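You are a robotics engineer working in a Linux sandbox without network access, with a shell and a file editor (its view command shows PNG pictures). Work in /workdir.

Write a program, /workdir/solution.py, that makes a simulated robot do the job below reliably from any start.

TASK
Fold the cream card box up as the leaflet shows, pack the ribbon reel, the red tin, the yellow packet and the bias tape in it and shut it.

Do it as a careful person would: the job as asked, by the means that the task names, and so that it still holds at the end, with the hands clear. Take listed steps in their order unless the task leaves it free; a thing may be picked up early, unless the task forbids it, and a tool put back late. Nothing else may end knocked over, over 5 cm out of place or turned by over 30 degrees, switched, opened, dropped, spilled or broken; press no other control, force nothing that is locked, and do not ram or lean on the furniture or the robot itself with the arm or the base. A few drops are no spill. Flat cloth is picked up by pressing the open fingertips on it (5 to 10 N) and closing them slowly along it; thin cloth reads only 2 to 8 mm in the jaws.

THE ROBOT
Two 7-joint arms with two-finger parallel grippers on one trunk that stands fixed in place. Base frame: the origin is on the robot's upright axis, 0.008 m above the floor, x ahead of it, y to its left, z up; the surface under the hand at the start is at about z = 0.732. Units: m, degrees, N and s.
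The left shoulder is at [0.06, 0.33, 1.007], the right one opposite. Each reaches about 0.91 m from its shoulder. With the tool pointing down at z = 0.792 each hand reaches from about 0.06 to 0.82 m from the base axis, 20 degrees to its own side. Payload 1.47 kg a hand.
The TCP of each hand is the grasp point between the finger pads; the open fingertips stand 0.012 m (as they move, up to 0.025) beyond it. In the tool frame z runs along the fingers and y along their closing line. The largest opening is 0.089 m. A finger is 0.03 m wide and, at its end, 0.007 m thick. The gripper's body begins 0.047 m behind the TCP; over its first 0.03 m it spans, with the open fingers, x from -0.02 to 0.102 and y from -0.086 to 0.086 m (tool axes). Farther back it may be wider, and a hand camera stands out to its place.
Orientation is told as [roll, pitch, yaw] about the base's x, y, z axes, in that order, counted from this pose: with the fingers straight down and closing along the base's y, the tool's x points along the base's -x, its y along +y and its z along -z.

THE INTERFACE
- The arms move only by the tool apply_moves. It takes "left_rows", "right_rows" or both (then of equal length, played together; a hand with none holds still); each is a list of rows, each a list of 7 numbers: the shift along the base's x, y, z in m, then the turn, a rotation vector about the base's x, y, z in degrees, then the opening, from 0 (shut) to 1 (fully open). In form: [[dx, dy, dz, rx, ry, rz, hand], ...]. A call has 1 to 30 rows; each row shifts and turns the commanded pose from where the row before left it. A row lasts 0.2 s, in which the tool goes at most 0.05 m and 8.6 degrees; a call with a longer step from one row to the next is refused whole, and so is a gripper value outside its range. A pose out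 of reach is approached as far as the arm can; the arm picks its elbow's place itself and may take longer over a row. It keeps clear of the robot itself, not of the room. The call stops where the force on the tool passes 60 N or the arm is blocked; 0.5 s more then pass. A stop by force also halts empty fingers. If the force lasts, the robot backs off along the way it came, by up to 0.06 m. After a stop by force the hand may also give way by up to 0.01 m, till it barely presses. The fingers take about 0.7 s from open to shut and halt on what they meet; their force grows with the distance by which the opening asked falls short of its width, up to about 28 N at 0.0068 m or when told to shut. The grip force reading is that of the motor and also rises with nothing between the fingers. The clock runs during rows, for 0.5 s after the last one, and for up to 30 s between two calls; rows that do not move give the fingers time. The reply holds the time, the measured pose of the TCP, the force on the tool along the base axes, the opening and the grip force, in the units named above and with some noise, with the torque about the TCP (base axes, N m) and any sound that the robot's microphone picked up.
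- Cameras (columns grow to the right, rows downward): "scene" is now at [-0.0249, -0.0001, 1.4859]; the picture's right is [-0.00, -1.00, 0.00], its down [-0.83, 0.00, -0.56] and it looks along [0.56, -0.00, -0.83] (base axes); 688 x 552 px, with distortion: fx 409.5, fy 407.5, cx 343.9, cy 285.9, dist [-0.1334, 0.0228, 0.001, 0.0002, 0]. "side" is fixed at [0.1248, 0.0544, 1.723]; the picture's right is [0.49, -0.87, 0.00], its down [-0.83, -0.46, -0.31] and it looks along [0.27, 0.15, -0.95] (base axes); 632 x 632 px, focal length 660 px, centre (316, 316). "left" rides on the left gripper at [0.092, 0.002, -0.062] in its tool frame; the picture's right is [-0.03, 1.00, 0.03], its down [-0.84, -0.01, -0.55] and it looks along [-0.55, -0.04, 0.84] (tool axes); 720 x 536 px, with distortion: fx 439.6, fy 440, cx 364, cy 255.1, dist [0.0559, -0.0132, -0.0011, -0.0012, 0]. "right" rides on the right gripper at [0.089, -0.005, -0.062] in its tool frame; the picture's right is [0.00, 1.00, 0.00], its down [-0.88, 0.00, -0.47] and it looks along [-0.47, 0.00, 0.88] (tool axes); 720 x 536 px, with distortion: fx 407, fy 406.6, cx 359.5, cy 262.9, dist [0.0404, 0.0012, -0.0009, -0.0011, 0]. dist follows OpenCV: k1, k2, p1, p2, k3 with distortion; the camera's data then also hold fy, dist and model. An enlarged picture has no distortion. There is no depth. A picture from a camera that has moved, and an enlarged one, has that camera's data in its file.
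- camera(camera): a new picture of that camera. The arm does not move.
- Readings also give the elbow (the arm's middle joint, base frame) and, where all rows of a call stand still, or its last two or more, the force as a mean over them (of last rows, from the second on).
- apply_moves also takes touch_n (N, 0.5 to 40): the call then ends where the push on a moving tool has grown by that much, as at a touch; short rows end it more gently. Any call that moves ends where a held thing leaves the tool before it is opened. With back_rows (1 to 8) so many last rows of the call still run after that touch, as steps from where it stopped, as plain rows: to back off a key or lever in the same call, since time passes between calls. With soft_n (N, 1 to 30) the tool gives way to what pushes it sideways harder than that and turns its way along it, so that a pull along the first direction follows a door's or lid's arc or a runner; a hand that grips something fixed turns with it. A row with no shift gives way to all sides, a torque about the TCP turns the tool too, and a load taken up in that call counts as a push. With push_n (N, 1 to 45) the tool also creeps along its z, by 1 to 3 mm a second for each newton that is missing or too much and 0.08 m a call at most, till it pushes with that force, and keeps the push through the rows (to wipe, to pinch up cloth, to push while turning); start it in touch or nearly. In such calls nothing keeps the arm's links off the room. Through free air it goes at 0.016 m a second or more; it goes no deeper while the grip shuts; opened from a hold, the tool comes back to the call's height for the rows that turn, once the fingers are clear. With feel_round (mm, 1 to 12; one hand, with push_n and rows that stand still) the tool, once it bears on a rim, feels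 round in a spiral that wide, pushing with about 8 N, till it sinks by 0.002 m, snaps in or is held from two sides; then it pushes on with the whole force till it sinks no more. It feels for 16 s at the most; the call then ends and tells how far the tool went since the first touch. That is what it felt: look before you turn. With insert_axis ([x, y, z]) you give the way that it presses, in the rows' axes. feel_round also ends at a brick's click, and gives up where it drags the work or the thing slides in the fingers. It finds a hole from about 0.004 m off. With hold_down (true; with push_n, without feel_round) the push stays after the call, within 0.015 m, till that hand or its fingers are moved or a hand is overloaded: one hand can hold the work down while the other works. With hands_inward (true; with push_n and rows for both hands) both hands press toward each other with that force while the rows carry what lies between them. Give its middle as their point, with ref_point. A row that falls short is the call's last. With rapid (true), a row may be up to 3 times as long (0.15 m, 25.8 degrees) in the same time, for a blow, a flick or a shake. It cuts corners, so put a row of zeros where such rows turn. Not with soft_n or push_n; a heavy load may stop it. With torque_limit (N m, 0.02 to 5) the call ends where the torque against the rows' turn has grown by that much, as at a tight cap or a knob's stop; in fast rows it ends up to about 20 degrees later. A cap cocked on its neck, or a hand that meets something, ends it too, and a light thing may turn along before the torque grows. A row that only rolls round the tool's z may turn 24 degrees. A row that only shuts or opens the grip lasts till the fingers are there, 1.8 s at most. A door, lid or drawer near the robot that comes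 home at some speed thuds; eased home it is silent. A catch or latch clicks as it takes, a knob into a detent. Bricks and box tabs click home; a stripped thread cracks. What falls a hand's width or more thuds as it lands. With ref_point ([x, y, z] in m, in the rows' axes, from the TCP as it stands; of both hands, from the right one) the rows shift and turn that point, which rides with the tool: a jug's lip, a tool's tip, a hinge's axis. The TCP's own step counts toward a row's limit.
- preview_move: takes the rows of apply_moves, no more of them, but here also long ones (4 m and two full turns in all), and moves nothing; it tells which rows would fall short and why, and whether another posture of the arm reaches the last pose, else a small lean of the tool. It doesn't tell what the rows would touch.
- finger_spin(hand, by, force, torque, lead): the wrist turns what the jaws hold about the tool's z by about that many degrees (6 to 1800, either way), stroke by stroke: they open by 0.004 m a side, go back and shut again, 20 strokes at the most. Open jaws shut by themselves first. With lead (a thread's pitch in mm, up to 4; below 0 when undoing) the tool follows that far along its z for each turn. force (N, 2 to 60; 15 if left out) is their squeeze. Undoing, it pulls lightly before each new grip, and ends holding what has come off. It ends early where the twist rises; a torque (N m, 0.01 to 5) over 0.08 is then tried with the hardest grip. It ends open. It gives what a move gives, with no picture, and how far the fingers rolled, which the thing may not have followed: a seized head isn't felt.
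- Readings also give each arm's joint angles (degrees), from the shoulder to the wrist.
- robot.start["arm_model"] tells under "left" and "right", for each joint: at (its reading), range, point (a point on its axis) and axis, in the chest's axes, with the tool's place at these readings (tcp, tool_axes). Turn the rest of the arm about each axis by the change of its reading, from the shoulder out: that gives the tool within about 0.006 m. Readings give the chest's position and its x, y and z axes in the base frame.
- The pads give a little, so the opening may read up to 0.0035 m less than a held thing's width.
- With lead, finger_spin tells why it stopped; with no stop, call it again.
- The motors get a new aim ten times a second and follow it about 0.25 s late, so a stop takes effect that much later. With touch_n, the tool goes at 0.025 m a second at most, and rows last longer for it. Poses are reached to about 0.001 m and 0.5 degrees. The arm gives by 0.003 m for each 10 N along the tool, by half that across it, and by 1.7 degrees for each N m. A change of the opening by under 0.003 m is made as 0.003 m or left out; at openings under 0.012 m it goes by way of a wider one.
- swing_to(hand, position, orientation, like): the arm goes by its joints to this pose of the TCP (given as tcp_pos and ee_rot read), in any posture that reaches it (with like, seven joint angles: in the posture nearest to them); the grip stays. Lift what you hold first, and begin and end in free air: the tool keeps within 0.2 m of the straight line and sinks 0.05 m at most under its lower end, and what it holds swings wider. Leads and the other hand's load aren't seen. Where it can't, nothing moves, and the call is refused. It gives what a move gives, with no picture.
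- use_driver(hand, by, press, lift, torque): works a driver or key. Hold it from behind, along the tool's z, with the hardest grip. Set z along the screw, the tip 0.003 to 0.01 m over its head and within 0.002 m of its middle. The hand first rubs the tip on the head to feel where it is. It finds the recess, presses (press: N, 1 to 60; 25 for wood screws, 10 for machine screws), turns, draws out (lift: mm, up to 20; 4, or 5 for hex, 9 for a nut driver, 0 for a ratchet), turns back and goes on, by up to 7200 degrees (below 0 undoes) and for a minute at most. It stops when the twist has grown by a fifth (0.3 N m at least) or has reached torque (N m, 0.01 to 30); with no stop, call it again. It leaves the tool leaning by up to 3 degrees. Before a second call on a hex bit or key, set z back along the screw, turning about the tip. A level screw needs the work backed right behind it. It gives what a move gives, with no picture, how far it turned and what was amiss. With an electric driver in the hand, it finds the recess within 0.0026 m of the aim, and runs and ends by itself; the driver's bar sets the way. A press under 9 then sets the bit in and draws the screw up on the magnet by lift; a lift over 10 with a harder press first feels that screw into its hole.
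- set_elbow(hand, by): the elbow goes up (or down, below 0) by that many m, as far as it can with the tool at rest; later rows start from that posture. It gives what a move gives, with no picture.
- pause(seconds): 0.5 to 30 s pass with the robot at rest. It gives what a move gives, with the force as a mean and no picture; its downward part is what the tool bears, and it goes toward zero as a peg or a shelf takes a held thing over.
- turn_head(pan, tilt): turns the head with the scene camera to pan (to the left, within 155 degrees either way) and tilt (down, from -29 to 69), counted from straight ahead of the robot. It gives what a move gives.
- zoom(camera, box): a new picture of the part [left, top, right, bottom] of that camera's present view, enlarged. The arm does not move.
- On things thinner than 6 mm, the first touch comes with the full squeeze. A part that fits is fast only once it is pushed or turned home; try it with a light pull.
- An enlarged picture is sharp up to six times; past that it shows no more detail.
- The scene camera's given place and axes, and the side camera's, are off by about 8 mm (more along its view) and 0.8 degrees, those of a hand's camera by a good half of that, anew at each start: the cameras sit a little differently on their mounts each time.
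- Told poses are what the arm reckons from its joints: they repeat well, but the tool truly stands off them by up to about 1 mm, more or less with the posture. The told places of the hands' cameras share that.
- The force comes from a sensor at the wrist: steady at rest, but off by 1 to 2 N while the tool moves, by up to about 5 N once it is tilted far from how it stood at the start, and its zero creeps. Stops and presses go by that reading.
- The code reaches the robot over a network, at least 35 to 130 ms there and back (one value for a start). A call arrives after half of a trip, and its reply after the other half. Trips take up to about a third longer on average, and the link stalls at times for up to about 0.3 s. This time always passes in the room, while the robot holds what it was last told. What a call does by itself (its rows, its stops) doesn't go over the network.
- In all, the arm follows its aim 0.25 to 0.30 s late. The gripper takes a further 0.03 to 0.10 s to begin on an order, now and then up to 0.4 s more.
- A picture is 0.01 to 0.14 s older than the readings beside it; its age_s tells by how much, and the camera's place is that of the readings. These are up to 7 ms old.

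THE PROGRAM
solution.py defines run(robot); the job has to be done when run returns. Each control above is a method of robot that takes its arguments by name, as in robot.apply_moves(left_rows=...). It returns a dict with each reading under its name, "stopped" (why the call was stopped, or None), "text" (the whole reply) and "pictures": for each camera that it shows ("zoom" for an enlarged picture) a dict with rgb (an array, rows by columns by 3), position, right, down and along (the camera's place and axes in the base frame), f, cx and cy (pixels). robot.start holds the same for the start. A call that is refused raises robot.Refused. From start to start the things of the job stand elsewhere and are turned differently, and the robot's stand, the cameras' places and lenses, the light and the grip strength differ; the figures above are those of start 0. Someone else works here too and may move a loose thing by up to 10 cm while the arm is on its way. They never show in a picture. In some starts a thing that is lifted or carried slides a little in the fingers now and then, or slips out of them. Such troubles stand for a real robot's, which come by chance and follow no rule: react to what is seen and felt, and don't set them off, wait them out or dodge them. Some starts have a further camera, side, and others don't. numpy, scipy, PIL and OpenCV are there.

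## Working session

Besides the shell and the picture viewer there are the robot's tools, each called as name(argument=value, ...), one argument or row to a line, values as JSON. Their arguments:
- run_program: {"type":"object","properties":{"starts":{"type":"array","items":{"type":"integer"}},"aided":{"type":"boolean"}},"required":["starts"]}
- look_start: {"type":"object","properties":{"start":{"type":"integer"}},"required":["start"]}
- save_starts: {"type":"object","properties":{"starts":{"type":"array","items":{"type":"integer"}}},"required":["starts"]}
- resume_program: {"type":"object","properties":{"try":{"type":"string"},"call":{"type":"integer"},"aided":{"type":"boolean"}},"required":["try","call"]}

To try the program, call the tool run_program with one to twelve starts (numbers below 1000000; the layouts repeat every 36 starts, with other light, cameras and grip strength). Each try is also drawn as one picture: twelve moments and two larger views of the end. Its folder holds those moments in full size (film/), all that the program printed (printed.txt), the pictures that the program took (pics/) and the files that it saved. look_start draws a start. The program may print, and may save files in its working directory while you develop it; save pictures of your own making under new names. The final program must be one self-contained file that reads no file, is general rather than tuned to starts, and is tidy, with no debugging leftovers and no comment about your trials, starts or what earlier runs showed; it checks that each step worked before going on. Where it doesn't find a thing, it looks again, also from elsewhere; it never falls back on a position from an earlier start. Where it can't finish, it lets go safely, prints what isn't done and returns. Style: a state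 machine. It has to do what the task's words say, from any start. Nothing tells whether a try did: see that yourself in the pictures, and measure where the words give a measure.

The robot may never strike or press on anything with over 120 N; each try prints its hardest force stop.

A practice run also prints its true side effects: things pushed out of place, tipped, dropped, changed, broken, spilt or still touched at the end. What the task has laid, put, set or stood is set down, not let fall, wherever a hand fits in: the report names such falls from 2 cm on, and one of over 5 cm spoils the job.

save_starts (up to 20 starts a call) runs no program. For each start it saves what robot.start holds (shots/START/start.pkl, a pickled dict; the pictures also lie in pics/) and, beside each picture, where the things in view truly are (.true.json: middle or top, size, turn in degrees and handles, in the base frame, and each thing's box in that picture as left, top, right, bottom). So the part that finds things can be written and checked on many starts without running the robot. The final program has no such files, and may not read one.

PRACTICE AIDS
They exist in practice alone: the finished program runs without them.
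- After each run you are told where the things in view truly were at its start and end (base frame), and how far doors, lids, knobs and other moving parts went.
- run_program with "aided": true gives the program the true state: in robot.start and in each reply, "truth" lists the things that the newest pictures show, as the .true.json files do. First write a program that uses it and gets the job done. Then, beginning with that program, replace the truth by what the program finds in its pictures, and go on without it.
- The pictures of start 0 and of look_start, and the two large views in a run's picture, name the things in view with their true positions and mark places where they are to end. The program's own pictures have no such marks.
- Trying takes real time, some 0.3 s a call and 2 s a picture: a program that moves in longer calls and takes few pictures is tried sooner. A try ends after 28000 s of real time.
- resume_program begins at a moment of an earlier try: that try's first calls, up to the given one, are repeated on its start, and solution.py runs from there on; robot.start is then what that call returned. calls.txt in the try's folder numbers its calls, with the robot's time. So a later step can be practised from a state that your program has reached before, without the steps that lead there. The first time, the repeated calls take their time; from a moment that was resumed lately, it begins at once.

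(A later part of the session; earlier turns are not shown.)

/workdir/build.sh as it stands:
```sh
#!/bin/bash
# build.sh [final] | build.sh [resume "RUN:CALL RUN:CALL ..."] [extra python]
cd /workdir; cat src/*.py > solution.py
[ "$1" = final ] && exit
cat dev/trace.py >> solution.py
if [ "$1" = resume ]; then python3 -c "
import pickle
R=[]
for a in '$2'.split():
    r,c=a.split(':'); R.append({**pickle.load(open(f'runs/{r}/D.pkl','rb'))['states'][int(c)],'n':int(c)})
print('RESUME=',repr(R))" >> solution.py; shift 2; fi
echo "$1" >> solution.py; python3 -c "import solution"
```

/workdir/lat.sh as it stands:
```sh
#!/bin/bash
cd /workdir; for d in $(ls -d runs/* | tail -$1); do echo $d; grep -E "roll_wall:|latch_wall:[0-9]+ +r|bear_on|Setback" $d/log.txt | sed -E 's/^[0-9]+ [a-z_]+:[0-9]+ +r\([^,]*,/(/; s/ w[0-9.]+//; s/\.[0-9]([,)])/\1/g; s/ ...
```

View /workdir/m.png

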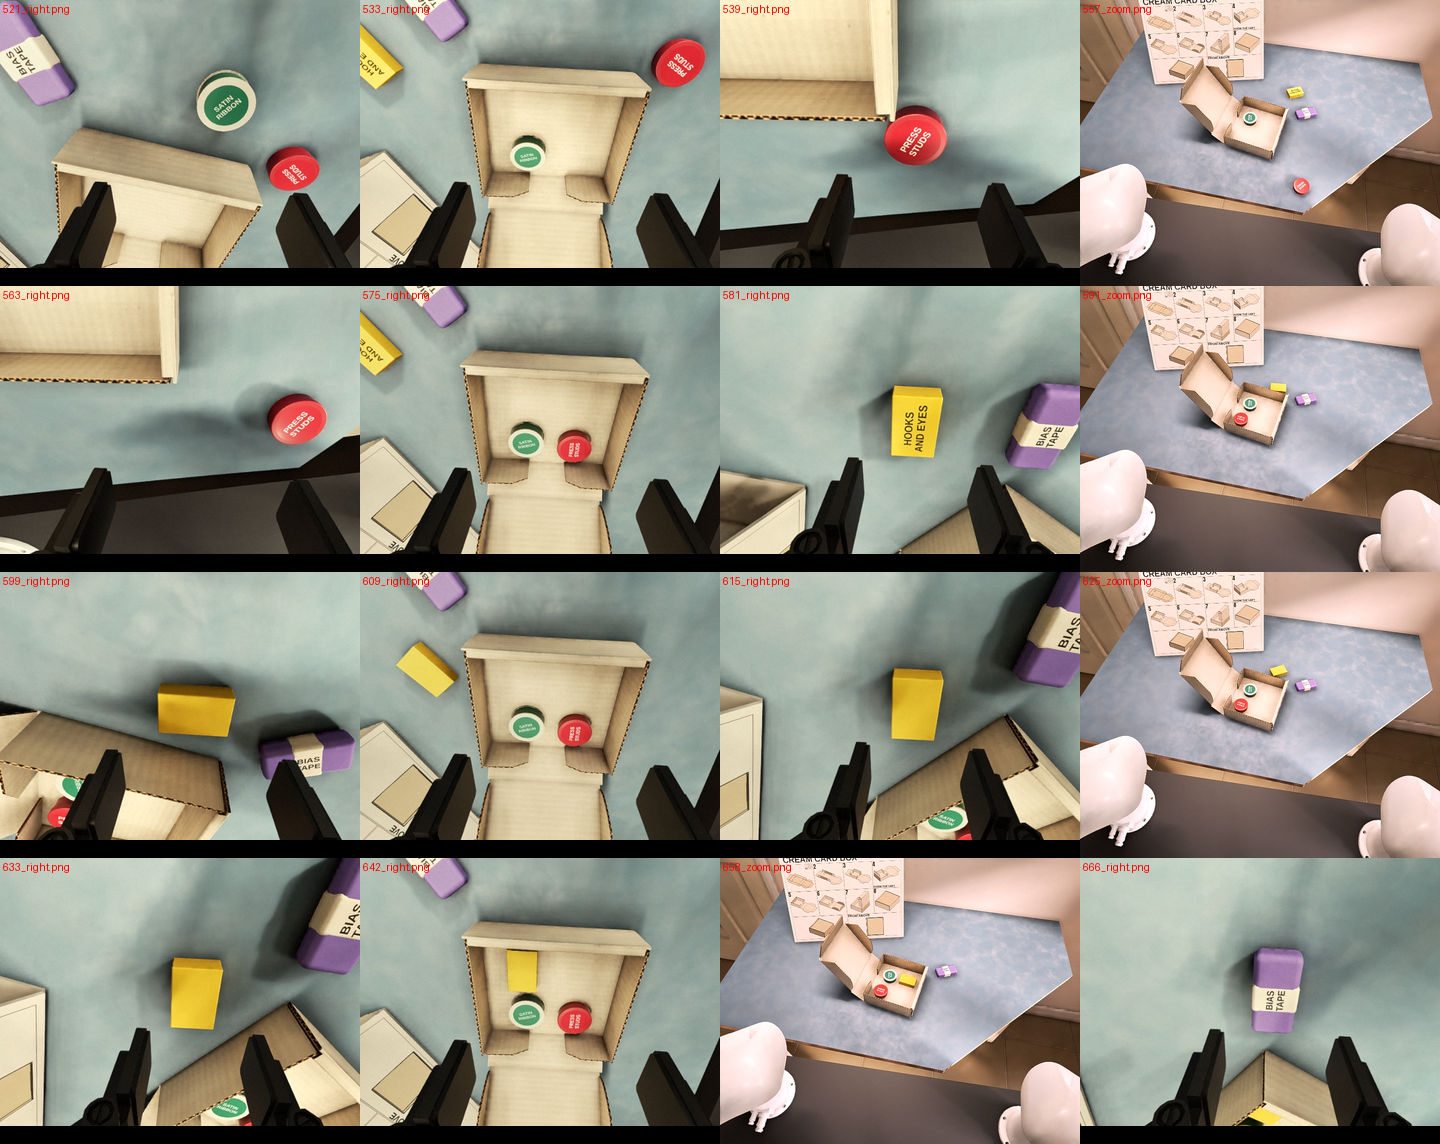

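```bash
cd /workdir && cat dev/trace.py; cat lg.sh lg2.sh; cat src/c_arms.py
```

```text
# ======== development tracing (not part of the final program)
import sys, pickle, traceback, time
np.set_printoptions(precision=1, suppress=True, linewidth=200)
_NAMES=dict(zip(['right side','left side','right front ear','left front ear','right back ear','left back ear','front wall','wall top','inner wall','back wall','lid','right lid wing','left lid wing','lid flap'],'Sr Sl EFr EFl EBr EBl F T I B L Wr Wl Fl'.split()))
_T={}; _prev={}; _V=[]; _job=[None]; _n=[0]
def _f(a,p=0): return ','.join('%.*f'%(p,x) for x in a)
_call=Arms.call
def _traced(self,control,**kw):
    r=_call(self,control,**kw); _n[0]+=1; job=_job[0]
    tr=r.get('truth') or []
    for t in tr if isinstance(tr,list) else tr['things']: _T[t['name']]=t
    st=[f for f in traceback.extract_stack()[:-1] if f.name not in('move','move_both','<listcomp>','play','view')]
    o='%d %s:%d %s'%(_n[0],st[-1].name,st[-1].lineno,'' if control=='apply_moves' else control)
    for h in HANDS:
        if h+'_rows' in kw or control=='pause':
            p=self.pose(h); o+=' %s(%s) w%.1f F(%s)'%(h[0],_f(job.box.local(p.position+p.axes[:,2]*tip_length(p.opening)),1),p.opening,_f(job.force(h),1))
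            if self.grip(h)>1 and 20<p.opening<85: o+=' g%.1f'%self.grip(h)
    for n,k in _NAMES.items():
        t=_T.get('cream card box '+n)
        if t and abs(t['now']-_prev.get(k,0))>FINE: o+=' %s=%.*f'%(k,FINE<1,t['now']); _prev[k]=t['now']
    t=_T.get('cream card box')
    if t:
        e=np.r_[job.box.local(1000*np.array(t['centre']))[:2],wrap(t['yaw']-job.box.yaw,180),t['tilt']]
        if abs(e-_prev.get('e',0)).max()>.9: o+=' box(%s)'%_f(e,1); _prev['e']=e
    for l in r['text'].split('\n'):
        if l.startswith(('stopped','heard')) or 'out of reach' in l: o+=' !touch' if 'as much as' in l else ' !!'+l[:140]
    print(o)
    for k,p in (r.get('pictures') or {}).items():
        _V.append(dict(n=_n[0],cam=kw['camera'],pic={**p,'rgb':cv2.imencode('.png',p['rgb'])[1]},truth=dict(_T),box=tuple(job.box),folds=dict(job.bench.folds),where=[f.name for f in st[-4:]]))
    return r
Arms.call=_traced
def _spy(name,fmt):
    g=globals()[name]
    def w(*a,**k):
        r=g(*a,**k); print('  #',name,fmt(r)); return r
    globals()[name]=w
def _sb(r):
    t=_T.get('cream card box'); e=' err(%s)'%_f(np.r_[r.box.local(1000*np.array(t['centre']))[:2],wrap(t['yaw']-r.box.yaw,180)],1) if t else ''
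    return '%s n%d share %.2f doubt %.1f%s'%(_f(r.box,1),len(r.match.points),r.match.share,r.doubt,e)
_spy('sight_box',_sb); _spy('calibrate',lambda r:_f([*r[0],r[1]],2)); _spy('choose_place',_f); _mf=measure_fold; _spy('measure_fold',lambda r:'%d'%r)
_cl=Bench.check_lid
def _check_lid(self):
    try: _cl(self)
    finally: print('  # lid',self.folds['back'],self.folds['lid'])
Bench.check_lid=_check_lid
_mi=Bench.measure_items
def _measure(self,view):
    seen=_mi(self,view); o=''
    for n in seen:
        it=self.items[n]; t=_T.get(n); o+=' %s(%s|%.0fx%.0f%s)'%(n.split()[1],_f(self.box.local(it.centre)[:2]),it.length,it.width,' e%.0f'%span(it.centre-1000*np.array(t['centre'])) if t else '')
    print('  # items',o); return seen
Bench.measure_items=_measure
for _s in list(State)[:-1]:
    def _mk(name):
        g=getattr(Job,name)
        def w(self): print('==',name,'call',_n[0],'t',self.arms.readings['time_s']); _save(self,name); return g(self)
        return w
    setattr(Job,_s.name.lower(),_mk(_s.name.lower()))
_S={}
def _save(job,name):
    b=job.bench
    _S[_n[0]]=dict(state=name,box=tuple(map(float,b.box)),folds=dict(b.folds),items={n:(i.centre.tolist(),*map(float,i[2:])) for n,i in b.items.items()},cams={k:(c.mount.tolist(),None if c.white is None else c.white.tolist(),None if c.white is None else float(c.table_blue)) for k,c in b.cameras.items()},
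        room=None if b.room is None else cv2.imencode('.png',(b.room>0).astype(np.uint8))[1].tobytes(),aim={h:[np.array(x).tolist() for x in p] for h,p in job.arms.aim.items()},seats={h:[np.array(x).tolist() for x in p] for h,p in job.seats.items()})
RESUME=None; STOP=None; FINE=1.5
def run(robot):
    sys.stdout=open('log.txt','w',buffering=1)
    job=_job[0]=Job(robot); state=State.SURVEY
    if RESUME:
        R=min(RESUME,key=lambda R:sum(span(np.array(R['aim'][h][0])-job.arms.pose(h).position) for h in HANDS)); b=job.bench; state=State[R['state'].upper()]; b.box=Frame(*R['box']); b.folds=R['folds']; _n[0]=R['n']
        b.items={n:Item(n,np.array(v[0]),*v[1:]) for n,v in R['items'].items()}
        for k,(m,w,t) in R['cams'].items():
            c=b.cameras[k]=Camera(1); c.mount=np.array(m); c.white=np.array(w,np.float32); c.table_blue=t
        b.room=WORKSPACE.distance(cv2.imdecode(np.frombuffer(R['room'],np.uint8),0)==0)
        b.from_obstacles=b.room*0+999
        P=lambda v:Pose(np.array(v[0]),v[1],np.array(v[2]),v[3])
        job.arms.aim={h:P(v) for h,v in R['aim'].items()}; job.seats={h:P(v) for h,v in R['seats'].items()}
    if STOP: setattr(Job,STOP,lambda self:State.DONE)
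    job.state=state
    try: job.run()
    except Exception: traceback.print_exc(file=sys.stdout)
    print('END',' '.join('%s=%.0f'%(k,_T['cream card box '+n]['now']) for n,k in _NAMES.items() if 'cream card box '+n in _T))
    pickle.dump(dict(views=_V,states=_S),open('D.pkl','wb'))
def ONCE():
    def r(self,state): raise RuntimeError('no retry')
    Job.recover=r
def FAIL(name,times=1):
    g=getattr(Job,name); k=[0]
    def w(self,*a):
        k[0]+=1
        if k[0]<=times: raise Setback('forced')
        return g(self,*a)
    setattr(Job,name,w)
#!/bin/bash
# lg.sh [run dir|-] [from regex] [lines]: condensed log
cd /workdir; D=runs/$1; [ -d "$D" -a -n "$1" ] || D=$(ls -d runs/* | tail -1); echo $D
sed -n "/${2:-.}/,\$p" $D/log.txt | grep -vE "^[0-9]+ (travel|view_from|stand_aside|rise|overview):[0-9]+ [^=!b]*$|^    |^  File" | cut -c1-170 | head -${3:-100}
#!/bin/bash
# lg2.sh: very condensed log of the last run
cd /workdir; ./lg.sh "${1:--}" "${2:-.}" ${3:-100} | sed -E 's/^([0-9]+) [a-z_]+:[0-9]+ +/\1 /; s/ w8[0-9]\.[0-9]| w9[0-9]\.[0-9]//; s/\.[0-9]([,)])/\1/g' | cut -c1-120


# ---------------------------------------------------------------- the arms

OPEN, SHUT = 88.9, 0.0
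UPRIGHT = np.zeros(3)
SHOULDER = {LEFT: np.array([60.0, 330.0, 1007.0]), RIGHT: np.array([60.0, -330.0, 1007.0])}
JOINT_GIVE = np.array([1.3, 0.85, 0.7, 1.15, 2.5, 2.15, 2.0]) * 1e-6
TOOL_GIVE = 0.135
MAX_OFFSET = 35
MAX_TWIST = 158
MAX_ROWS = 30


def tip_length(opening):
    """How far the fingertips stand beyond the TCP; the fingers swing on links."""
    return np.sqrt(55 ** 2 - (opening / 2 - 9) ** 2) - 30


def wrist_twist(hand, position, facing):
    """How far the hand is turned from facing away from its shoulder."""
    return wrap(facing - bearing(position - SHOULDER[hand]))


def allowed_facing(hand, position, facing):
    """The nearest facing that the wrist can take there."""
    twist = wrist_twist(hand, position, facing)
    return facing - twist + np.clip(twist, -MAX_TWIST, MAX_TWIST)


def within_reach(hand, position, reach):
    """The position, drawn toward the shoulder if it is too far off."""
    arm = (position - SHOULDER[hand]) * (1, 1, 0)
    return position - arm * max(0, 1 - reach / span(arm))


class Pose(namedtuple("Pose", "position facing lean opening")):
    """A TCP pose.  The hand's camera is on the side that it faces; lean is a
    level vector, in degrees, toward which the wrist leans over the fingers."""

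    @classmethod
    def from_readings(cls, readings, hand):
        axes = Rotation.from_euler("xyz", readings[hand + "_ee_rot"], degrees=True).as_matrix()
        lean = heading(bearing(axes[:, 2])) * np.degrees(np.arctan2(span(axes[:, 2]), axes[2, 2]))
        facing = bearing(-axes[:, 0] @ turn(np.cross(UP, lean), 1))
        return cls(1000 * np.array(readings[hand + "_tcp_pos"]), facing, lean,
                   1000 * readings[hand + "_width"])

    @property
    def axes(self):
        return turn(np.cross(UP, self.lean), 1) @ turn(UP, self.facing) @ np.diag([1, -1, -1])

    def shifted(self, shift):
        return self._replace(position=self.position + shift)

    def no_lower_than(self, z):
        return self.shifted(UP * max(0, z - self.position[2]))


class Tip(namedtuple("Tip", "frame facing opening lean aside", defaults=(SHUT, UPRIGHT, 0.0))):
    """A spot level with the fingertips, aside along the closing line, guided in some frame."""

    def at(self, point, **changes):
        tip = self._replace(**changes)
        pose = Pose(tip.frame.point(point), tip.frame.yaw + tip.facing,
                    tip.frame.vector(tip.lean), tip.opening)
        return pose.shifted(-pose.axes @ (0, tip.aside, tip_length(tip.opening)))

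    def where(self, pose):
        return self.frame.local(pose.position + pose.axes @ (0, self.aside, tip_length(self.opening)))


class Arms:
    """Moves the hands along lists of poses and keeps track of what was last commanded."""

    def __init__(self, robot):
        self.robot, self.start = robot, robot.start
        self.readings = dict(robot.start)
        self.aim = {hand: self.pose(hand) for hand in HANDS}
        self.carrying = False
        self.clicks = 0

    def call(self, control, **arguments):
        try:
            reply = getattr(self.robot, control)(**arguments)
        except self.robot.Refused as refusal:
            raise Setback(f"{control} was refused: {refusal}") from refusal
        self.readings.update(reply)
        for hand in HANDS:
            if hand + "_mean force" in reply:
                self.readings[hand + "_force"] = reply[hand + "_mean force"]
        self.clicks += str(reply.get("heard")).count("click")
        return reply

    def pose(self, hand):
        return Pose.from_readings(self.readings, hand)

    def force(self, hand):
        return np.array(self.readings[hand + "_force"])

    def grip(self, hand):
        return self.readings[hand + "_grasp_force"]

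    def compliance(self, hand):
        """How far the hand gives way to a force, in mm/N, in the arm's present posture."""
        model = self.start["arm_model"][hand]
        turns = np.subtract(self.readings[hand + "_joint angles"], model["at"])
        frame, origin, joints = np.array(self.start["chest axes"]).T, np.zeros(3), []
        for axis, point, angle in zip(model["axis"], 1000 * np.array(model["point"]), turns):
            pivot = origin + frame @ point
            joints.append((frame @ axis, pivot))
            frame = frame @ turn(axis, angle)
            origin = pivot - frame @ point
        tcp = origin + frame @ model["tcp"] * 1000
        jacobian = np.array([np.cross(axis, tcp - pivot) for axis, pivot in joints])
        along = self.pose(hand).axes[:, 2]
        return (jacobian.T * JOINT_GIVE) @ jacobian + TOOL_GIVE * (np.eye(3) + np.outer(along, along))

    def against(self, hand, pose, force):
        """What to command so that the hand stands at the pose while that force acts on it."""
        return pose.shifted(-self.compliance(hand) @ force)

    def bear(self, hand, force):
        """Correct the aim of a hand that presses on something, till it feels that force or slides."""
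        start = self.pose(hand).position
        for _ in range(5):
            missing = force - self.force(hand)
            if np.linalg.norm(missing) < 2.5 or span(self.pose(hand).position - start) > 1.5:
                return
            goal = self.against(hand, self.aim[hand], at_most(missing, 20))
            offset = goal.position - self.pose(hand).position
            goal = goal.shifted(at_most(offset, MAX_OFFSET) - offset)
            if np.linalg.norm(goal.position - self.aim[hand].position) < 0.3:
                return
            self.move(hand, [goal], pace=5, settle=2)

    def resync(self, hand):
        self.aim[hand] = self.pose(hand)._replace(opening=self.aim[hand].opening)

    def track(self, hand, path, pace, swivel):
        """One pose for each row; turns go the way round that the wrist allows."""
        poses = [self.aim[hand]]
        for goal in path:
            start = poses[-1]
            shift, tilt = goal.position - start.position, goal.lean - start.lean
            spin = wrap(goal.facing - start.facing)
            if abs(spin) > 30:
                twist = (wrist_twist(hand, goal.position, goal.facing)
                         - wrist_twist(hand, start.position, start.facing))
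                spin = twist + wrap(spin - twist)
            rows = max(np.linalg.norm(shift) / pace, np.hypot(spin, span(tilt)) / swivel)
            for share in np.linspace(0, 1, max(1, int(np.ceil(rows - 1e-6))) + 1)[1:]:
                poses.append(Pose(start.position + share * shift, start.facing + share * spin,
                                  start.lean + share * tilt, goal.opening))
        return poses[1:]

    def rows(self, hand, poses):
        return [[*((b.position - a.position) / 1000).tolist(),
                 *Rotation.from_matrix(b.axes @ a.axes.T).as_rotvec(degrees=True).tolist(),
                 float(np.clip(b.opening / OPEN, 0, 1))]
                for a, b in zip([self.aim[hand]] + poses, poses)]

    def move_both(self, paths, pace=40, swivel=8, settle=0, **options):
        """Play the hands' paths together, then stand for some rows.  True if a touch ended it."""
        tracks = {hand: self.track(hand, path, pace, swivel) for hand, path in paths.items()}
        count = max(map(len, tracks.values())) + settle
        tracks = {hand: track + track[-1:] * (count - len(track)) for hand, track in tracks.items()}
        rows = {hand + "_rows": self.rows(hand, track[:MAX_ROWS]) for hand, track in tracks.items()}
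        reply = self.call("apply_moves", **rows, **options)
        stop = re.search(r"stopped in row (\d+)", reply["text"])
        played = min(count, int(stop[1]) if stop else MAX_ROWS)
        self.aim.update({hand: track[played - 1] for hand, track in tracks.items()})
        if reply["stopped"]:
            if self.take_stop(reply, list(paths)):
                return True
            played = min(played, count - 1)
        elif "out of reach" in reply["text"]:
            self.take_shortfall(paths)
        rest = {hand: track[played:] for hand, track in tracks.items()}
        return played < count and self.move_both(rest, pace, swivel, **options)

    def move(self, hand, path, **options):
        return self.move_both({hand: path}, **options)

    def take_stop(self, reply, moving):
        """A stop resets the commanded poses, and so also ends the other hand's press."""
        slack = {hand: [self.aim[hand]] for hand in HANDS if hand not in moving and self.lag(hand) > 8}
        if slack:
            self.call("pause", seconds=0.5)
            slack = {hand: path for hand, path in slack.items() if self.force(hand)[2] < 12}
        for hand in moving + list(slack):
            self.resync(hand)
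        touched = "as much as was asked" in reply["text"]
        if not touched and (self.carrying or "held thing left" not in reply["text"]):
            raise Setback(f"the move was stopped: {reply['stopped']}")
        if slack:
            self.move_both(slack, pace=5)
        return touched

    def take_shortfall(self, moving):
        short = [hand for hand in moving if self.lag(hand) > 15]
        for hand in moving:
            self.resync(hand)
        if short:
            raise Setback(f"the {short[0]} hand could not get there")

    def lag(self, hand):
        return np.linalg.norm(self.pose(hand).position - self.aim[hand].position)

    def rise(self, hand, z):
        self.move(hand, [self.aim[hand].no_lower_than(z)])

    def travel(self, hand, goal, z):
        """Go up to height z, across, and down to a goal in free air."""
        above = goal.no_lower_than(z)
        self.move(hand, [self.aim[hand].no_lower_than(z)] * 2 + [above], settle=1)
        if self.lag(hand) > 1.5:
            self.resync(hand)
        if np.linalg.norm(goal.position - self.aim[hand].position) > 0.1:
            self.move(hand, [goal], pace=20)

    def stand_aside(self, hand):
        """Swing the hand beside its shoulder, out of the head's view and with the elbow up.

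        A swing strays from the straight line, so a low hand first draws up and away from the work.
        """
        side, aim = np.sign(SHOULDER[hand][1]), self.aim[hand]
        aside = np.array([280, 470 * side, 1020])
        if aim.position[2] < aside[2] - 40:
            away = aim.shifted(at_most(aside - aim.position, 150)).no_lower_than(aside[2])
            with contextlib.suppress(Setback):
                self.move(hand, [aim.no_lower_than(TABLE_Z + 150), away], pace=30)
        self.call("swing_to", hand=hand, position=(aside / 1000).tolist(),
                  orientation=[0, 0, -90 * side], like=[-33, -44, 0, 145, 0, 79, 57])
        self.resync(hand)
```

```bash
cd /workdir; ./build.sh "FINE=0.5"
```

```text
(no output)
```

run_program(
  starts=[1109],
  aided=true,
)

```text
start 1109: the program ran to its end; ended at 1235 s after 717 calls; force stops 0; side effects: none; picture: runs/158_start1109/film.png
truly, at the start (base frame, m): cream card box middle [0.409, 0.264, 0.746], turned -11.0 degrees; ribbon reel middle [0.372, -0.101, 0.754], turned -133.0 degrees; cream card box inside top [0.409, 0.266, 0.748], turned -11.0 degrees; red tin middle [0.337, 0.011, 0.753], turned -45.0 degrees; yellow packet middle [0.539, -0.013, 0.753], turned 15.0 degrees; bias tape middle [0.529, -0.127, 0.754], turned -68.0 degrees; cream card box right side middle [0.52, 0.243, 0.746], turned to -0.0 degrees (shut 90.0, open 0.0); cream card box right front ear middle [0.5, 0.137, 0.746], turned to -0.0 degrees (shut 90.0, open 0.0); cream card box right back ear middle [0.54, 0.349, 0.746], turned to 0.0 degrees (shut 90.0, open 0.0); cream card box front wall middle [0.389, 0.157, 0.746], turned to -0.0 degrees (shut 90.0, open 0.0); cream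 card box back wall middle [0.429, 0.37, 0.746], turned to -0.0 degrees (shut 90.0, open 0.0); cream card box wall top middle [0.383, 0.128, 0.746], turned to -0.0 degrees (shut 90.0, open 0.0); leaflet middle [0.727, 0.262, 0.877], turned -78.0 degrees; cream card box left side middle [0.298, 0.285, 0.746], turned to -0.0 degrees (shut 90.0, open 0.0); cream card box inner wall middle [0.378, 0.099, 0.746], turned to -0.0 degrees (shut 90.0, open 0.0); cream card box left front ear middle [0.278, 0.179, 0.746], turned to -0.0 degrees (shut 90.0, open 0.0)
truly, at the end (base frame, m): cream card box middle [0.46, 0.027, 0.746], turned -3.0 degrees; ribbon reel middle [0.493, 0.066, 0.757], turned -151.0 degrees; cream card box inside top [0.461, 0.029, 0.748], turned -3.0 degrees; red tin middle [0.427, 0.076, 0.756], turned -93.0 degrees; yellow packet middle [0.499, 0.007, 0.756], turned -93.0 degrees; bias tape middle [0.461, -0.031, 0.784], turned -93.0 degrees; cream card box wall top middle [0.456, -0.051, 0.799], turned to 84.9 degrees (shut 90.0, open 0.0); cream card box front wall middle [0.456, -0.054, 0.773], turned to 89.5 degrees (shut 90.0, open 0.0); cream card box inner wall middle [0.456, -0.047, 0.774], turned to 94.3 degrees (shut 90.0, open 0.0); cream card box left front ear middle [0.399, -0.048, 0.773], turned to 89.6 degrees (shut 90.0, open 0.0); cream card box right front ear middle [0.514, -0.054, 0.773], turned to 89.6 degrees (shut 90.0, open 0.0); cream card box left side middle [0.374, 0.032, 0.773], turned to 90.1 degrees (shut 90.0, open 0.0); cream card box right side middle [0.547, 0.023, 0.773], turned to 89.6 degrees (shut 90.0, open 0.0); cream card box left back ear middle [0.408, 0.108, 0.773], turned to 90.5 degrees (shut 90.0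, open 0.0); cream card box right back ear middle [0.522, 0.102, 0.773], turned to 91.0 degrees (shut 90.0, open 0.0); cream card box left lid wing middle [0.387, 0.19, 0.853], turned to 90.0 degrees (shut 90.0, open 0.0)
truly, parts that move: cream card box right side turns from 90 (shut) to 0 (open) degrees: -0 at the start, -0 to 150.4 on the way, 89.6 at the end; cream card box right front ear turns from 90 (shut) to 0 (open) degrees: -0 at the start, -42.5 to 172 on the way, 89.6 at the end; cream card box right back ear turns from 90 (shut) to 0 (open) degrees: 0 at the start, -42.5 to 172 on the way, 91 at the end; cream card box front wall turns from 90 (shut) to 0 (open) degrees: -0 at the start, -0 to 90.6 on the way, 89.5 at the end; cream card box back wall turns from 90 (shut) to 0 (open) degrees: -0 at the start, -0.1 to 40.6 on the way, 37.3 at the end; cream card box wall top turns from 90 (shut) to 0 (open) degrees: -0 at the start, -0 to 87.3 on the way, 84.9 at the end; cream card box left side turns from 90 (shut) to 0 (open) degrees: -0 at the start, -0 to 151.5 on the way, 90.1 at the end; cream card box inner wall turns from 90 (shut) to 0 (open) degrees: -0 at the start, -0 to 106.9 on the way, 94.3 at the end
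```

```bash
cd /workdir && ./build.sh final; grep -nE "^==|Setback|END|box is|Not done" runs/158_start1109/log.txt; ./lg.sh 158_start1109 "== sides" 75 | cut -c1-130
```

```text
1:== survey call 0 t 0.0
29:== place_blank call 18 t 37.3
66:== sides call 48 t 91.2
120:Setback in folding up the sides: the pad slips off the card's edge.
129:== sides call 104 t 197.1
161:== back_ears call 131 t 250.6
186:== front_ears call 151 t 296.8
220:== front_wall call 178 t 349.0
232:== inner_wall call 189 t 372.5
254:== place_tray call 210 t 437.5
285:== wings call 235 t 484.8
338:Setback in folding up the lid's wings: the pad slips off the card's edge.
347:== wings call 290 t 585.8
395:== flap call 332 t 667.2
418:== back_wall call 352 t 701.2
447:== pack call 378 t 761.0
467:== pack call 393 t 786.4
487:== pack call 408 t 809.6
507:== pack call 423 t 832.6
524:Setback in packing the items: the move was stopped: stopped in row 13 (right hand): the held thing left the tool; the commanded pose is now the measured one.
532:== pack call 441 t 854.0
585:Setback in packing the items: the bias tape cannot be seen from close by.
593:== pack call 492 t 924.5
629:Setback in packing the items: the bias tape is not in the fingers.
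637:== pack call 526 t 971.6
675:Setback in packing the items: the bias tape cannot be seen from close by.
683:== pack call 562 t 1025.8
717:Setback in packing the items: the bias tape cannot be seen from close by.
725:== pack call 594 t 1066.5
759:Setback in packing the items: the bias tape cannot be seen from close by.
767:== pack call 626 t 1107.8
800:Setback in packing the items: the bias tape cannot be seen from close by.
808:== pack call 657 t 1149.1
842:Setback in packing the items: the bias tape cannot be seen from close by.
850:== pack call 689 t 1193.8
884:Setback in packing the items: the bias tape cannot be seen from close by.
885:Not done: packing the items; shutting the lid.
888:END Sr=90 Sl=90 EFr=90 EFl=90 EBr=91 EBl=90 F=90 T=85 I=94 B=37 L=13 Wr=93 Wl=90 Fl=47
runs/158_start1109
== sides call 48 t 91.2
49 travel:680  r(0.1,-199.2,130.8) w0.0 F(-0.3,-0.0,0.0) box(-0.7,-1.3,0.4,0.0)
  # sight_box 410.1,221.4,745.3,10.6 n250 share 1.00 doubt 0.5 err(-0.4,-1.3,0.4)
54 hold:1121  r(-0.0,-30.4,9.0) w0.0 F(-1.8,-1.3,17.1) box(0.8,-0.5,0.4,0.0)
55 bear:599  r(0.0,-30.5,9.0) w0.0 F(-2.6,-0.6,34.4)
56 bear:599  r(0.1,-30.4,9.0) w0.0 F(-1.0,-0.4,36.3)
  # sight_box 411.7,222.3,745.3,10.7 n219 share 0.88 doubt 0.5 err(-0.9,-1.1,0.3)
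59 travel:680  l(100.6,15.8,117.3) w88.7 F(-0.3,0.2,0.3) box(-0.9,-1.1,0.3,0.0)
61 pry:1172  l(97.5,16.0,1.9) w88.7 F(1.7,0.2,3.4)
62 bear:599  r(-1.7,-31.0,9.1) w0.0 F(-4.1,1.5,35.0)
63 bear:599  r(-0.1,-31.7,9.1) w0.0 F(-4.7,1.3,35.1) box(1.1,-1.5,0.3,0.0)
64 pry:1176  l(92.9,17.8,1.5) w89.1 F(12.7,2.3,4.7) box(-2.1,-1.9,1.3,0.0)
65 pry:1176  l(92.3,17.9,1.5) w89.1 F(13.9,2.9,4.2)
66 pry:1179  l(74.3,18.0,39.3) w89.1 F(12.1,4.0,7.6) Sr=46.0 box(-4.0,-1.6,2.3,0.0)
67 pry:1181  l(99.8,15.8,19.4) w88.7 F(0.0,0.0,0.0) Sr=18.5 box(-0.1,-2.3,2.3,0.0)
68 fold_up:1207  l(39.8,16.3,45.5) w88.7 F(3.0,-0.5,0.3) Sr=94.9
69 fold_up:1215  l(8.5,15.9,27.3) w89.1 F(8.2,1.1,12.3) Sr=146.5 EFr=-27.1 EBr=-27.0 F=0.2
70 fold_up:1218 pause l(6.9,15.9,25.7) w89.1 F(7.9,0.9,10.2) r(0.6,-33.1,9.1) w0.0 F(-5.1,-0.2,35.6) Sr=150.4 EFr=-42.5 EBr=-42.5 
71 fold_up:1219  l(59.4,16.8,42.4) w88.7 F(0.1,0.3,0.3) Sr=88.5 EFr=-19.7 EBr=-19.7 box(-0.1,-2.3,2.3,0.0)
72 bear:599  r(0.8,-33.1,9.1) w0.0 F(-0.1,0.5,34.8)
  # sight_box 411.9,221.2,745.3,13.3 n183 share 0.71 doubt 0.6 err(-0.2,-1.2,-0.3)
  # measure_fold 88
75 travel:680  l(-101.8,16.0,117.4) w88.7 F(-0.1,-0.1,-0.2) box(-0.2,-1.2,-0.3,0.0)
77 pry:1172  l(-98.2,15.8,1.8) w88.7 F(-1.8,0.0,4.3)
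78 bear:599  r(-0.8,-31.6,9.1) w0.0 F(4.6,-0.8,35.9) box(-1.1,-1.0,-0.3,0.0)
79 bear:599  r(-1.9,-31.5,9.3) w0.0 F(4.5,-1.1,37.3) box(-2.1,-0.7,-0.3,0.0)
80 pry:1176  l(-93.3,16.6,1.2) w89.1 F(-12.8,2.8,6.5) box(-0.4,-2.2,-0.3,0.0)
81 pry:1176  l(-93.0,16.6,1.2) w89.1 F(-12.6,3.5,4.3) box(0.6,-2.4,-1.3,0.0)
82 pry:1179  l(-70.4,15.0,39.6) w88.7 F(-0.0,-0.1,0.1) box(-1.4,-1.9,-1.3,0.0)
83 pry:1181  l(-102.4,16.7,19.1) w88.7 F(-0.1,-0.1,0.0)
84 pry:1172  l(-99.6,16.7,1.7) w88.7 F(-3.0,-0.6,5.8)
85 bear:599  r(-4.1,-31.5,9.4) w0.0 F(5.0,-1.7,40.4) box(-2.3,-1.7,-1.3,0.0)
86 bear:599  r(-6.0,-31.6,9.2) w0.0 F(4.7,-0.7,38.8) box(-4.3,-1.3,-1.3,0.0)
87 pry:1176  l(-94.3,17.5,1.3) w89.1 F(-13.7,2.8,4.8) box(-1.4,-1.9,-2.3,0.0)
88 pry:1176  l(-92.3,17.5,1.4) w89.1 F(-14.8,3.7,3.3) box(0.3,-3.4,-3.3,0.0)
89 pry:1179  l(-68.9,15.4,40.8) w88.7 F(0.1,-0.1,-0.2) box(-0.4,-2.2,-3.3,0.0)
90 pry:1181  l(-102.2,16.8,19.7) w88.7 F(0.5,-0.3,0.4) box(-1.4,-1.9,-3.3,0.0)
91 pry:1172  l(-99.2,17.6,1.6) w88.7 F(-3.1,1.5,6.0)
92 bear:599  r(-7.5,-32.1,9.2) w0.0 F(4.9,-2.2,40.6) box(-2.3,-1.7,-3.3,0.0)
93 bear:599  r(-9.7,-31.8,9.3) w0.0 F(4.9,-1.1,39.8) box(-4.5,-2.2,-3.3,0.0)
94 pry:1176  l(-93.2,18.2,1.2) w89.1 F(-13.9,3.1,3.0) box(0.1,-4.3,-4.3,0.0)
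95 pry:1176  l(-91.0,18.1,1.6) w89.1 F(-15.6,5.0,4.5) box(2.1,-4.8,-5.3,0.0)
96 pry:1179  l(-66.5,15.9,40.0) w88.7 F(-0.1,-0.1,0.1) Sl=3.9 box(1.1,-4.6,-6.3,0.0)
97 pry:1181  l(-102.7,18.3,19.8) w88.7 F(0.2,-0.4,0.0)
Setback in folding up the sides: the pad slips off the card's edge.
98 let_go:1101  l(-102.9,37.7,247.9) w88.7 F(0.1,-0.0,-0.3)
99 unload:1137  r(-3.0,-29.4,9.5) w0.0 F(-0.1,-0.2,1.1) box(7.3,0.1,-5.3,0.0)
100 let_go:1101  r(-2.6,-49.4,239.3) w0.0 F(-0.1,-0.3,0.1)
103 head_view:851 camera
104 head_view:854 zoom
  # sight_box 422.6,224.4,745.3,8.0 n325 share 0.98 doubt 0.7 err(-3.8,-0.8,0.0)
== sides call 104 t 197.1
105 travel:680  r(0.8,-199.2,130.1) w0.0 F(-0.0,-0.1,0.3) box(-3.8,-0.8,0.0,0.0)
  # sight_box 419.6,223.0,745.3,7.7 n239 share 0.91 doubt 0.6 err(-0.6,0.1,0.3)
109 travel:680  r(0.1,-29.7,108.6) w0.0 F(-0.5,-0.5,0.0) box(-0.6,0.1,0.3,0.0)
111 hold:1121  r(-0.4,-28.5,9.4) w0.0 F(-0.5,-0.6,16.2) box(-0.4,1.1,0.3,0.0)
112 bear:599  r(-0.4,-28.4,9.3) w0.0 F(0.5,-2.6,34.2)
113 bear:599  r(-0.4,-28.4,9.4) w0.0 F(1.2,0.4,34.5)
  # sight_box 419.3,225.1,745.3,7.5 n195 share 0.74 doubt 0.7 err(-0.5,-1.0,0.5)
116 travel:680  l(-101.8,15.8,117.5) w88.7 F(0.1,-0.1,-0.1) box(-0.5,-1.0,0.5,0.0)
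118 pry:1172  l(-98.0,16.1,1.5) w88.7 F(-2.4,-0.2,4.6)
119 bear:599  r(-1.3,-30.0,9.4) w0.0 F(4.4,-2.4,38.0) box(-1.5,-0.9,0.5,0.0)
120 bear:599  r(-3.7,-29.9,9.5) w0.0 F(4.2,-0.9,36.3) box(-3.4,-0.6,0.5,0.0)
121 pry:1176  l(-93.0,16.0,1.4) w89.1 F(-12.2,2.8,4.2) box(0.5,-1.2,-0.5,0.0)
122 pry:1176  l(-92.2,16.4,1.6) w89.1 F(-12.1,2.3,1.6) box(0.4,-2.1,-0.5,0.0)
123 pry:1179  l(-71.5,14.6,40.0) w88.7 F(-5.2,1.6,0.6) Sl=53.5 box(2.4,-2.4,-1.5,0.0)
124 pry:1181  l(-101.1,15.6,19.9) w88.7 F(0.3,0.1,0.2) Sl=22.9 box(-1.5,-0.9,-1.5,0.0)
125 fold_up:1207  l(-40.6,15.4,43.3) w88.7 F(-3.1,0.1,-1.0) Sl=94.0
126 fold_up:1215  l(-8.7,15.7,26.8) w89.1 F(-7.5,-0.8,14.5) Sl=147.9 EFl=-30.9 EBl=-30.8
127 fold_up:1218 pause l(-7.6,16.0,25.3) w89.1 F(-4.8,-0.3,10.5) r(-3.5,-30.1,9.4) w0.0 F(4.8,-1.3,36.2) Sl=151.5 EFl=-47.0 EBl=-4
128 fold_up:1219  l(-59.9,15.9,42.0) w88.7 F(-0.0,-0.3,-0.2) Sl=89.4 EFl=-23.6 EBl=-23.6
129 bear:599  r(-3.5,-30.2,9.4) w0.0 F(0.8,-0.2,36.2)
  # sight_box 419.2,225.5,745.3,5.6 n179 share 0.68 doubt 0.9 err(-1.3,-1.4,0.4)
  # measure_fold 89
== back_ears call 131 t 250.6
```

```bash
cd /workdir && sed -n '447,560p' runs/158_start1109/log.txt | grep -vE "^[0-9]+ (travel|view_from|stand_aside|rise|overview|head_view):[0-9]+ [^=!b]*$" | cut -c1-150; sed -n '615,630p' runs/158_start1109/log.txt | cut -c1-150
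```

```text
== pack call 378 t 761.0
  # sight_box 459.1,27.1,745.3,0.9 n159 share 0.84 doubt 0.9 err(-0.1,-0.1,0.1)
  # items  tin(-159,-54|48x48 e2)
381 travel:680  r(-92.2,-127.9,117.4) w88.7 F(0.2,0.1,0.5) box(-0.1,-0.1,0.1,0.0)
  # items  reel(-90,-125|49x49 e2) tin(-159,-55|47x47 e1)
386 home_in:1541 camera
  # items  reel(-90,-125|49x49 e2) tin(-159,-55|46x46 e1)
387 pick:1547  r(-90.4,-124.4,34.3) w74.1 F(-0.2,0.1,0.9)
388 pick:1548  r(-90.2,-124.2,9.2) w74.1 F(0.1,0.1,0.4)
389 pick:1553  r(-90.4,-124.4,3.8) w47.6 F(0.2,0.0,0.6) g16.0
390 carry:1571  r(29.7,34.6,74.8) w47.6 F(-0.2,0.2,0.1) g16.5
391 carry:1574  r(29.3,34.8,6.7) w47.6 F(0.1,0.3,1.0) g16.0 !touch
392 release:1594  r(29.3,34.8,8.1) w56.4 F(0.2,0.1,0.6)
393 release:1595  r(29.4,34.2,77.5) w56.4 F(0.1,-0.1,0.4)
== pack call 393 t 786.4
  # sight_box 459.1,28.0,745.3,0.6 n163 share 0.86 doubt 0.9 err(-0.1,-1.0,0.4)
  # items  reel(29,34|49x49 e3)
396 travel:680  r(-158.3,-57.9,117.6) w88.4 F(-0.1,0.3,0.6) box(-0.1,-1.0,0.4,0.0)
  # items  tin(-160,-56|48x48 e0)
401 home_in:1541 camera
  # items  tin(-159,-56|47x47 e0)
402 pick:1547  r(-159.8,-55.7,34.3) w71.7 F(0.3,0.4,0.2)
403 pick:1548  r(-159.8,-56.3,8.6) w71.7 F(-0.1,0.1,0.7)
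404 pick:1553  r(-159.6,-56.7,3.5) w47.3 F(-0.2,0.1,0.7) g16.3
405 carry:1571  r(-35.1,39.1,75.5) w47.3 F(-0.1,0.1,0.2) g16.8
406 carry:1574  r(-35.1,39.0,6.4) w47.3 F(-0.2,0.3,1.0) g16.3 box(0.9,-0.1,0.4,0.0) !touch
407 release:1594  r(-35.1,39.0,8.0) w56.8 F(0.0,0.4,0.5) box(0.9,0.9,0.4,0.0)
408 release:1595  r(-35.9,38.7,77.9) w56.8 F(0.1,0.4,0.3)
== pack call 408 t 809.6
  # sight_box 460.2,29.4,745.3,0.6 n162 share 0.85 doubt 0.9 err(-0.2,-0.4,0.4)
  # items  reel(30,33|50x50 e2) tin(-36,40|48x48 e2)
411 travel:680  r(163.3,-132.7,116.5) w88.7 F(-0.1,0.1,0.2) box(-0.2,-0.4,0.4,0.0)
  # items  reel(28,34|50x50 e3) packet(164,-131|56x36 e0) tape(68,-157|69x32 e0)
416 home_in:1541 camera
  # items  packet(164,-131|56x37 e0)
417 pick:1547  r(164.9,-131.7,32.7) w60.9 F(0.4,0.2,0.6)
418 pick:1548  r(164.4,-130.9,7.5) w60.9 F(-0.1,0.1,0.4)
419 pick:1553  r(164.4,-130.9,4.0) w35.4 F(0.0,0.2,0.4) g5.4
420 carry:1571  r(37.1,-30.7,75.8) w35.4 F(0.0,0.4,0.4) g5.4
421 carry:1574  r(37.7,-30.1,5.3) w34.7 F(-0.2,0.0,0.2) g5.4 !touch
422 release:1594  r(37.7,-30.0,6.3) w43.5 F(-0.1,0.0,0.5)
423 release:1595  r(37.3,-30.8,76.5) w43.5 F(-0.4,-0.1,0.3)
== pack call 423 t 832.6
  # sight_box 460.0,30.0,745.3,0.6 n166 share 0.87 doubt 0.9 err(-0.0,-1.0,0.4)
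  # items  reel(31,33|50x50 e3) tin(-36,40|48x48 e2) packet(37,-28|50x36 e3)
  # items  reel(29,34|49x49 e3) tape(66,-158|69x35 e1)
431 home_in:1541 camera
  # items  tape(67,-158|69x35 e0)
432 pick:1547  r(66.8,-157.9,32.6) w58.8 F(0.2,0.4,0.5)
433 pick:1548  r(65.9,-158.5,7.5) w58.8 F(-0.1,0.8,0.9)
434 pick:1553  r(66.0,-158.4,4.3) w34.3 F(0.1,0.3,0.5) g8.6
435 carry:1571  r(-25.7,-45.1,75.1) w31.6 F(-0.1,-0.1,0.4) B=39.9 box(-12.0,5.2,-5.6,0.0) !!stopped in row 13 (right hand): the held thing left the to
Setback in packing the items: the move was stopped: stopped in row 13 (right hand): the held thing left the tool; the commanded pose is now the measur
436 let_go:1101  l(-174.2,462.1,250.2) w0.0 F(-0.2,0.1,-0.5)
437 let_go:1101  r(-25.8,-65.5,235.2) w31.6 F(0.1,0.2,0.5)
  # sight_box 447.5,30.5,745.3,-4.7 n365 share 0.81 doubt 1.4 err(0.2,4.5,-0.3)
== pack call 441 t 854.0
442 travel:680  r(0.5,-59.7,177.0) w88.7 F(0.0,0.0,0.3) box(0.2,4.5,-0.3,0.0)
  # sight_box 448.1,35.0,745.3,-4.6 n170 share 0.90 doubt 0.8 err(-0.1,0.0,-0.4)
  # items  reel(31,33|49x49 e2) tin(-36,39|48x48 e1) packet(39,-28|50x37 e3)
444 travel:680  r(94.1,-155.9,117.0) w88.7 F(0.1,0.5,0.8) box(-0.1,0.0,-0.4,0.0)
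  # items  reel(29,35|49x49 e4)
454 home_in:1541 camera
  # items  packet(39,-33|55x36 e2)
461 travel:684  r(42.0,-64.1,69.9) w80.2 F(-0.6,0.8,5.8) g2.2 box(8.1,-2.3,-0.4,0.0)
462 home_in:1541 camera box(9.1,-2.2,-0.4,0.0)
  # items  reel(39,32|49x49 e3)
463 stand_aside:697 swing_to box(11.2,-3.1,-0.4,0.0)
464 stand_aside:696  r(-6.8,-195.4,257.9) w78.9 F(-0.1,-0.0,0.4) box(10.3,-4.1,-0.4,0.0)
508 travel:684  r(-27.8,-71.7,71.1) w61.9 F(-0.4,0.6,0.6)
509 home_in:1541 camera
  # items  tin(-36,37|47x47 e2) tape(-29,-69|61x37 e35)
510 pick:1547  r(-29.4,-69.8,36.4) w61.9 F(0.2,0.5,0.8)
511 pick:1548  r(-29.6,-69.1,11.2) w61.9 F(0.1,0.0,0.7)
512 pick:1553  r(-29.5,-69.3,7.2) w32.6 F(0.1,0.1,0.8)
513 pick:1553  r(-29.5,-69.3,7.1) w30.9 F(0.1,0.1,0.8)
514 pick:1553  r(-29.6,-69.3,7.1) w29.9 F(0.1,0.1,0.8)
515 pick:1553  r(-29.6,-69.3,7.0) w27.9 F(0.1,0.1,0.8)
516 pick:1553  r(-29.6,-69.3,6.9) w26.9 F(0.1,0.1,0.8)
517 pick:1553  r(-29.6,-69.3,6.9) w24.8 F(0.1,0.1,0.8) box(-0.1,2.2,0.1,0.0)
518 pick:1553  r(-29.6,-69.3,6.8) w24.1 F(0.1,0.2,0.8)
519 pick:1553  r(-29.6,-69.3,6.8) w22.1 F(0.1,0.1,0.8) box(-0.2,3.2,0.1,0.0)
520 pick:1558  r(-29.5,-69.3,11.1) w60.9 F(0.1,0.1,0.8)
Setback in packing the items: the bias tape is not in the fingers.
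521 let_go:1101  l(-216.4,445.2,250.1) w0.0 F(-0.3,-0.1,-0.3)
```

```bash
cd /workdir && ls runs/158_start1109/pics/*.png | sed 's/.*\///' | tr '\n' ' ' | cut -c600-1500; sed -n '285,394p' runs/158_start1109/log.txt | grep -E "pry|bear|Setb" | sed -E 's/ w[0-9.]+//' | cut -c1-120 | head -48
```

```text
png 427_scene.png 428_zoom.png 430_right.png 433_right.png 436_right.png 445_right.png 448_right.png 451_right.png 461_right.png 464_right.png 467_right.png 476_right.png 479_right.png 482_right.png 492_scene.png 493_zoom.png 495_right.png 498_right.png 502_scene.png 503_zoom.png 506_right.png 510_scene.png 511_zoom.png 514_right.png 518_scene.png 519_zoom.png 522_right.png 526_scene.png 527_zoom.png 530_right.png 534_scene.png 535_zoom.png 538_right.png 543_scene.png 544_zoom.png 546_right.png 549_right.png 552_right.png 555_right.png 558_right.png 561_right.png 577_scene.png 578_zoom.png 580_right.png 583_right.png 587_scene.png 588_zoom.png 591_right.png 594_right.png 597_right.png 601_scene.png 602_zoom.png 605_right.png 608_right.png 613_scene.png 614_zoom.png 617_right.png 620_right.png 624_scene.png 625_zoom.png 628_right.png 631_right.png 634_right.png 637_right.png 640_right.png 
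241 bear:599  r(-0.6,167.0,9.4) F(-1.1,-0.3,35.6)
246 pry:1172  l(84.2,214.5,1.9) F(1.6,0.6,2.8)
247 bear:599  r(-1.5,166.2,9.5) F(-4.8,0.2,35.0) box(0.3,-0.7,0.2,0.0)
248 bear:599  r(-0.3,166.1,9.3) F(-4.9,1.1,34.8) box(1.3,-1.0,0.2,0.0)
249 pry:1176  l(80.6,215.8,1.7) F(13.3,2.0,2.8) box(3.0,-2.4,1.2,0.0)
250 pry:1176  l(79.7,216.2,1.6) F(14.2,2.1,2.5) box(3.9,-2.7,2.2,0.0)
251 pry:1179  l(64.3,215.7,33.8) F(11.8,2.9,6.4) Wr=45.0
252 pry:1181  l(88.5,214.3,17.6) F(0.2,0.1,0.2) Wr=18.1 box(8.1,-2.7,2.2,0.0)
257 bear:599  r(1.0,164.6,9.4) F(-1.7,-0.3,36.6)
262 pry:1172  l(-85.4,214.9,2.0) F(-0.9,0.2,1.8)
263 bear:599  r(-1.7,166.5,9.3) F(4.3,-1.2,37.3)
264 bear:599  r(-2.7,166.6,9.3) F(4.6,-1.5,37.2) box(-1.9,-0.6,0.1,0.0)
265 bear:599  r(-4.1,166.9,9.6) F(5.6,-0.3,36.5) box(-2.8,-0.3,0.1,0.0)
266 pry:1176  l(-81.0,215.5,1.4) F(-11.8,2.7,1.4) box(-4.7,-2.9,-0.9,0.0)
267 pry:1176  l(-80.3,215.7,1.4) F(-12.9,3.3,2.3) box(-4.7,-2.9,-1.9,0.0)
268 pry:1179  l(-58.8,213.3,35.3) F(0.0,-0.2,-0.1) box(-8.5,-1.8,-1.9,0.0)
269 pry:1181  l(-89.0,214.4,17.0) F(0.3,-0.2,0.0) box(-9.5,-1.5,-1.9,0.0)
270 pry:1172  l(-85.8,214.7,1.9) F(-2.5,-0.3,5.0)
271 bear:599  r(-6.3,166.2,9.2) F(4.6,-1.8,37.2) box(-10.4,-1.2,-1.9,0.0)
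272 bear:599  r(-7.3,166.6,9.2) F(6.2,-0.2,36.2) box(-11.4,-0.9,-1.9,0.0)
273 pry:1176  l(-80.6,215.8,1.5) F(-12.6,3.1,0.6) box(-14.5,-4.1,-3.9,0.0)
274 pry:1176  l(-78.5,216.8,1.5) F(-13.4,4.1,0.7) box(-14.7,-5.1,-4.9,0.0)
275 pry:1179  l(-55.6,213.3,35.6) F(0.3,-0.1,-0.1) Wl=0.6 box(-18.0,-2.0,-4.9,0.0)
276 pry:1181  l(-89.0,214.2,17.8) F(0.0,-0.2,-0.4)
277 pry:1172  l(-84.9,215.1,1.8) F(-0.0,-0.1,-0.3)
278 bear:599  r(-10.0,166.1,9.3) F(4.0,-1.5,37.9) box(-19.9,-1.4,-4.9,0.0)
279 bear:599  r(-12.0,166.2,9.4) F(5.5,-0.9,35.9) box(-22.1,-1.8,-4.9,0.0)
280 pry:1176  l(-78.9,216.4,2.2) F(-13.0,3.6,0.5) Wl=1.2 box(-23.9,-4.4,-6.9,0.0)
281 pry:1176  l(-76.6,216.5,2.2) F(-13.4,4.8,0.0) box(-24.2,-5.3,-7.9,0.0)
282 pry:1179  l(-55.6,213.8,36.1) F(-0.2,-0.2,-0.1) box(-26.5,-2.5,-7.9,0.0)
283 pry:1181  l(-88.5,214.2,18.3) F(-0.3,-0.1,-0.3)
Setback in folding up the lid's wings: the pad slips off the card's edge.
297 bear:599  r(-1.4,170.0,9.2) F(0.4,-3.4,35.4)
298 bear:599  r(-1.4,169.9,9.3) F(0.6,0.1,35.4)
303 pry:1172  l(-85.7,212.9,1.6) F(-5.8,0.0,9.2)
304 bear:599  r(-1.6,168.3,9.5) F(4.5,-1.3,36.9)
305 bear:599  r(-3.8,168.4,9.3) F(4.5,-0.7,36.8) box(-3.2,-0.6,-0.2,0.0)
306 pry:1176  l(-79.8,212.9,1.1) F(-13.7,2.7,7.1) Wl=0.6 box(-2.5,-2.7,-1.2,0.0)
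307 pry:1176  l(-79.3,213.2,1.2) F(-12.6,2.0,2.8)
308 pry:1179  l(-57.9,212.0,35.8) F(0.1,-0.2,-0.5) box(-8.3,-0.9,-1.2,0.0)
309 pry:1181  l(-88.3,212.6,17.1) F(0.3,-0.0,-0.3)
310 pry:1172  l(-85.4,212.0,1.7) F(-4.3,1.2,8.4)
311 bear:599  r(-6.1,169.1,9.3) F(5.2,-1.7,38.4) box(-9.1,0.3,-1.2,0.0)
312 pry:1176  l(-79.5,212.8,1.6) F(-14.6,2.4,4.4) box(-8.4,-1.8,-3.2,0.0)
313 pry:1176  l(-78.5,213.2,1.6) F(-13.8,2.3,0.8) box(-9.4,-1.7,-3.2,0.0)
314 pry:1179  l(-55.4,211.0,35.9) F(-0.0,-0.2,-0.5) Wl=3.9 box(-15.1,1.1,-3.2,0.0)
315 pry:1181  l(-88.5,212.4,17.0) F(0.1,-0.1,-0.2)
316 pry:1172  l(-85.1,211.8,1.6) F(-4.2,0.3,9.0)
```

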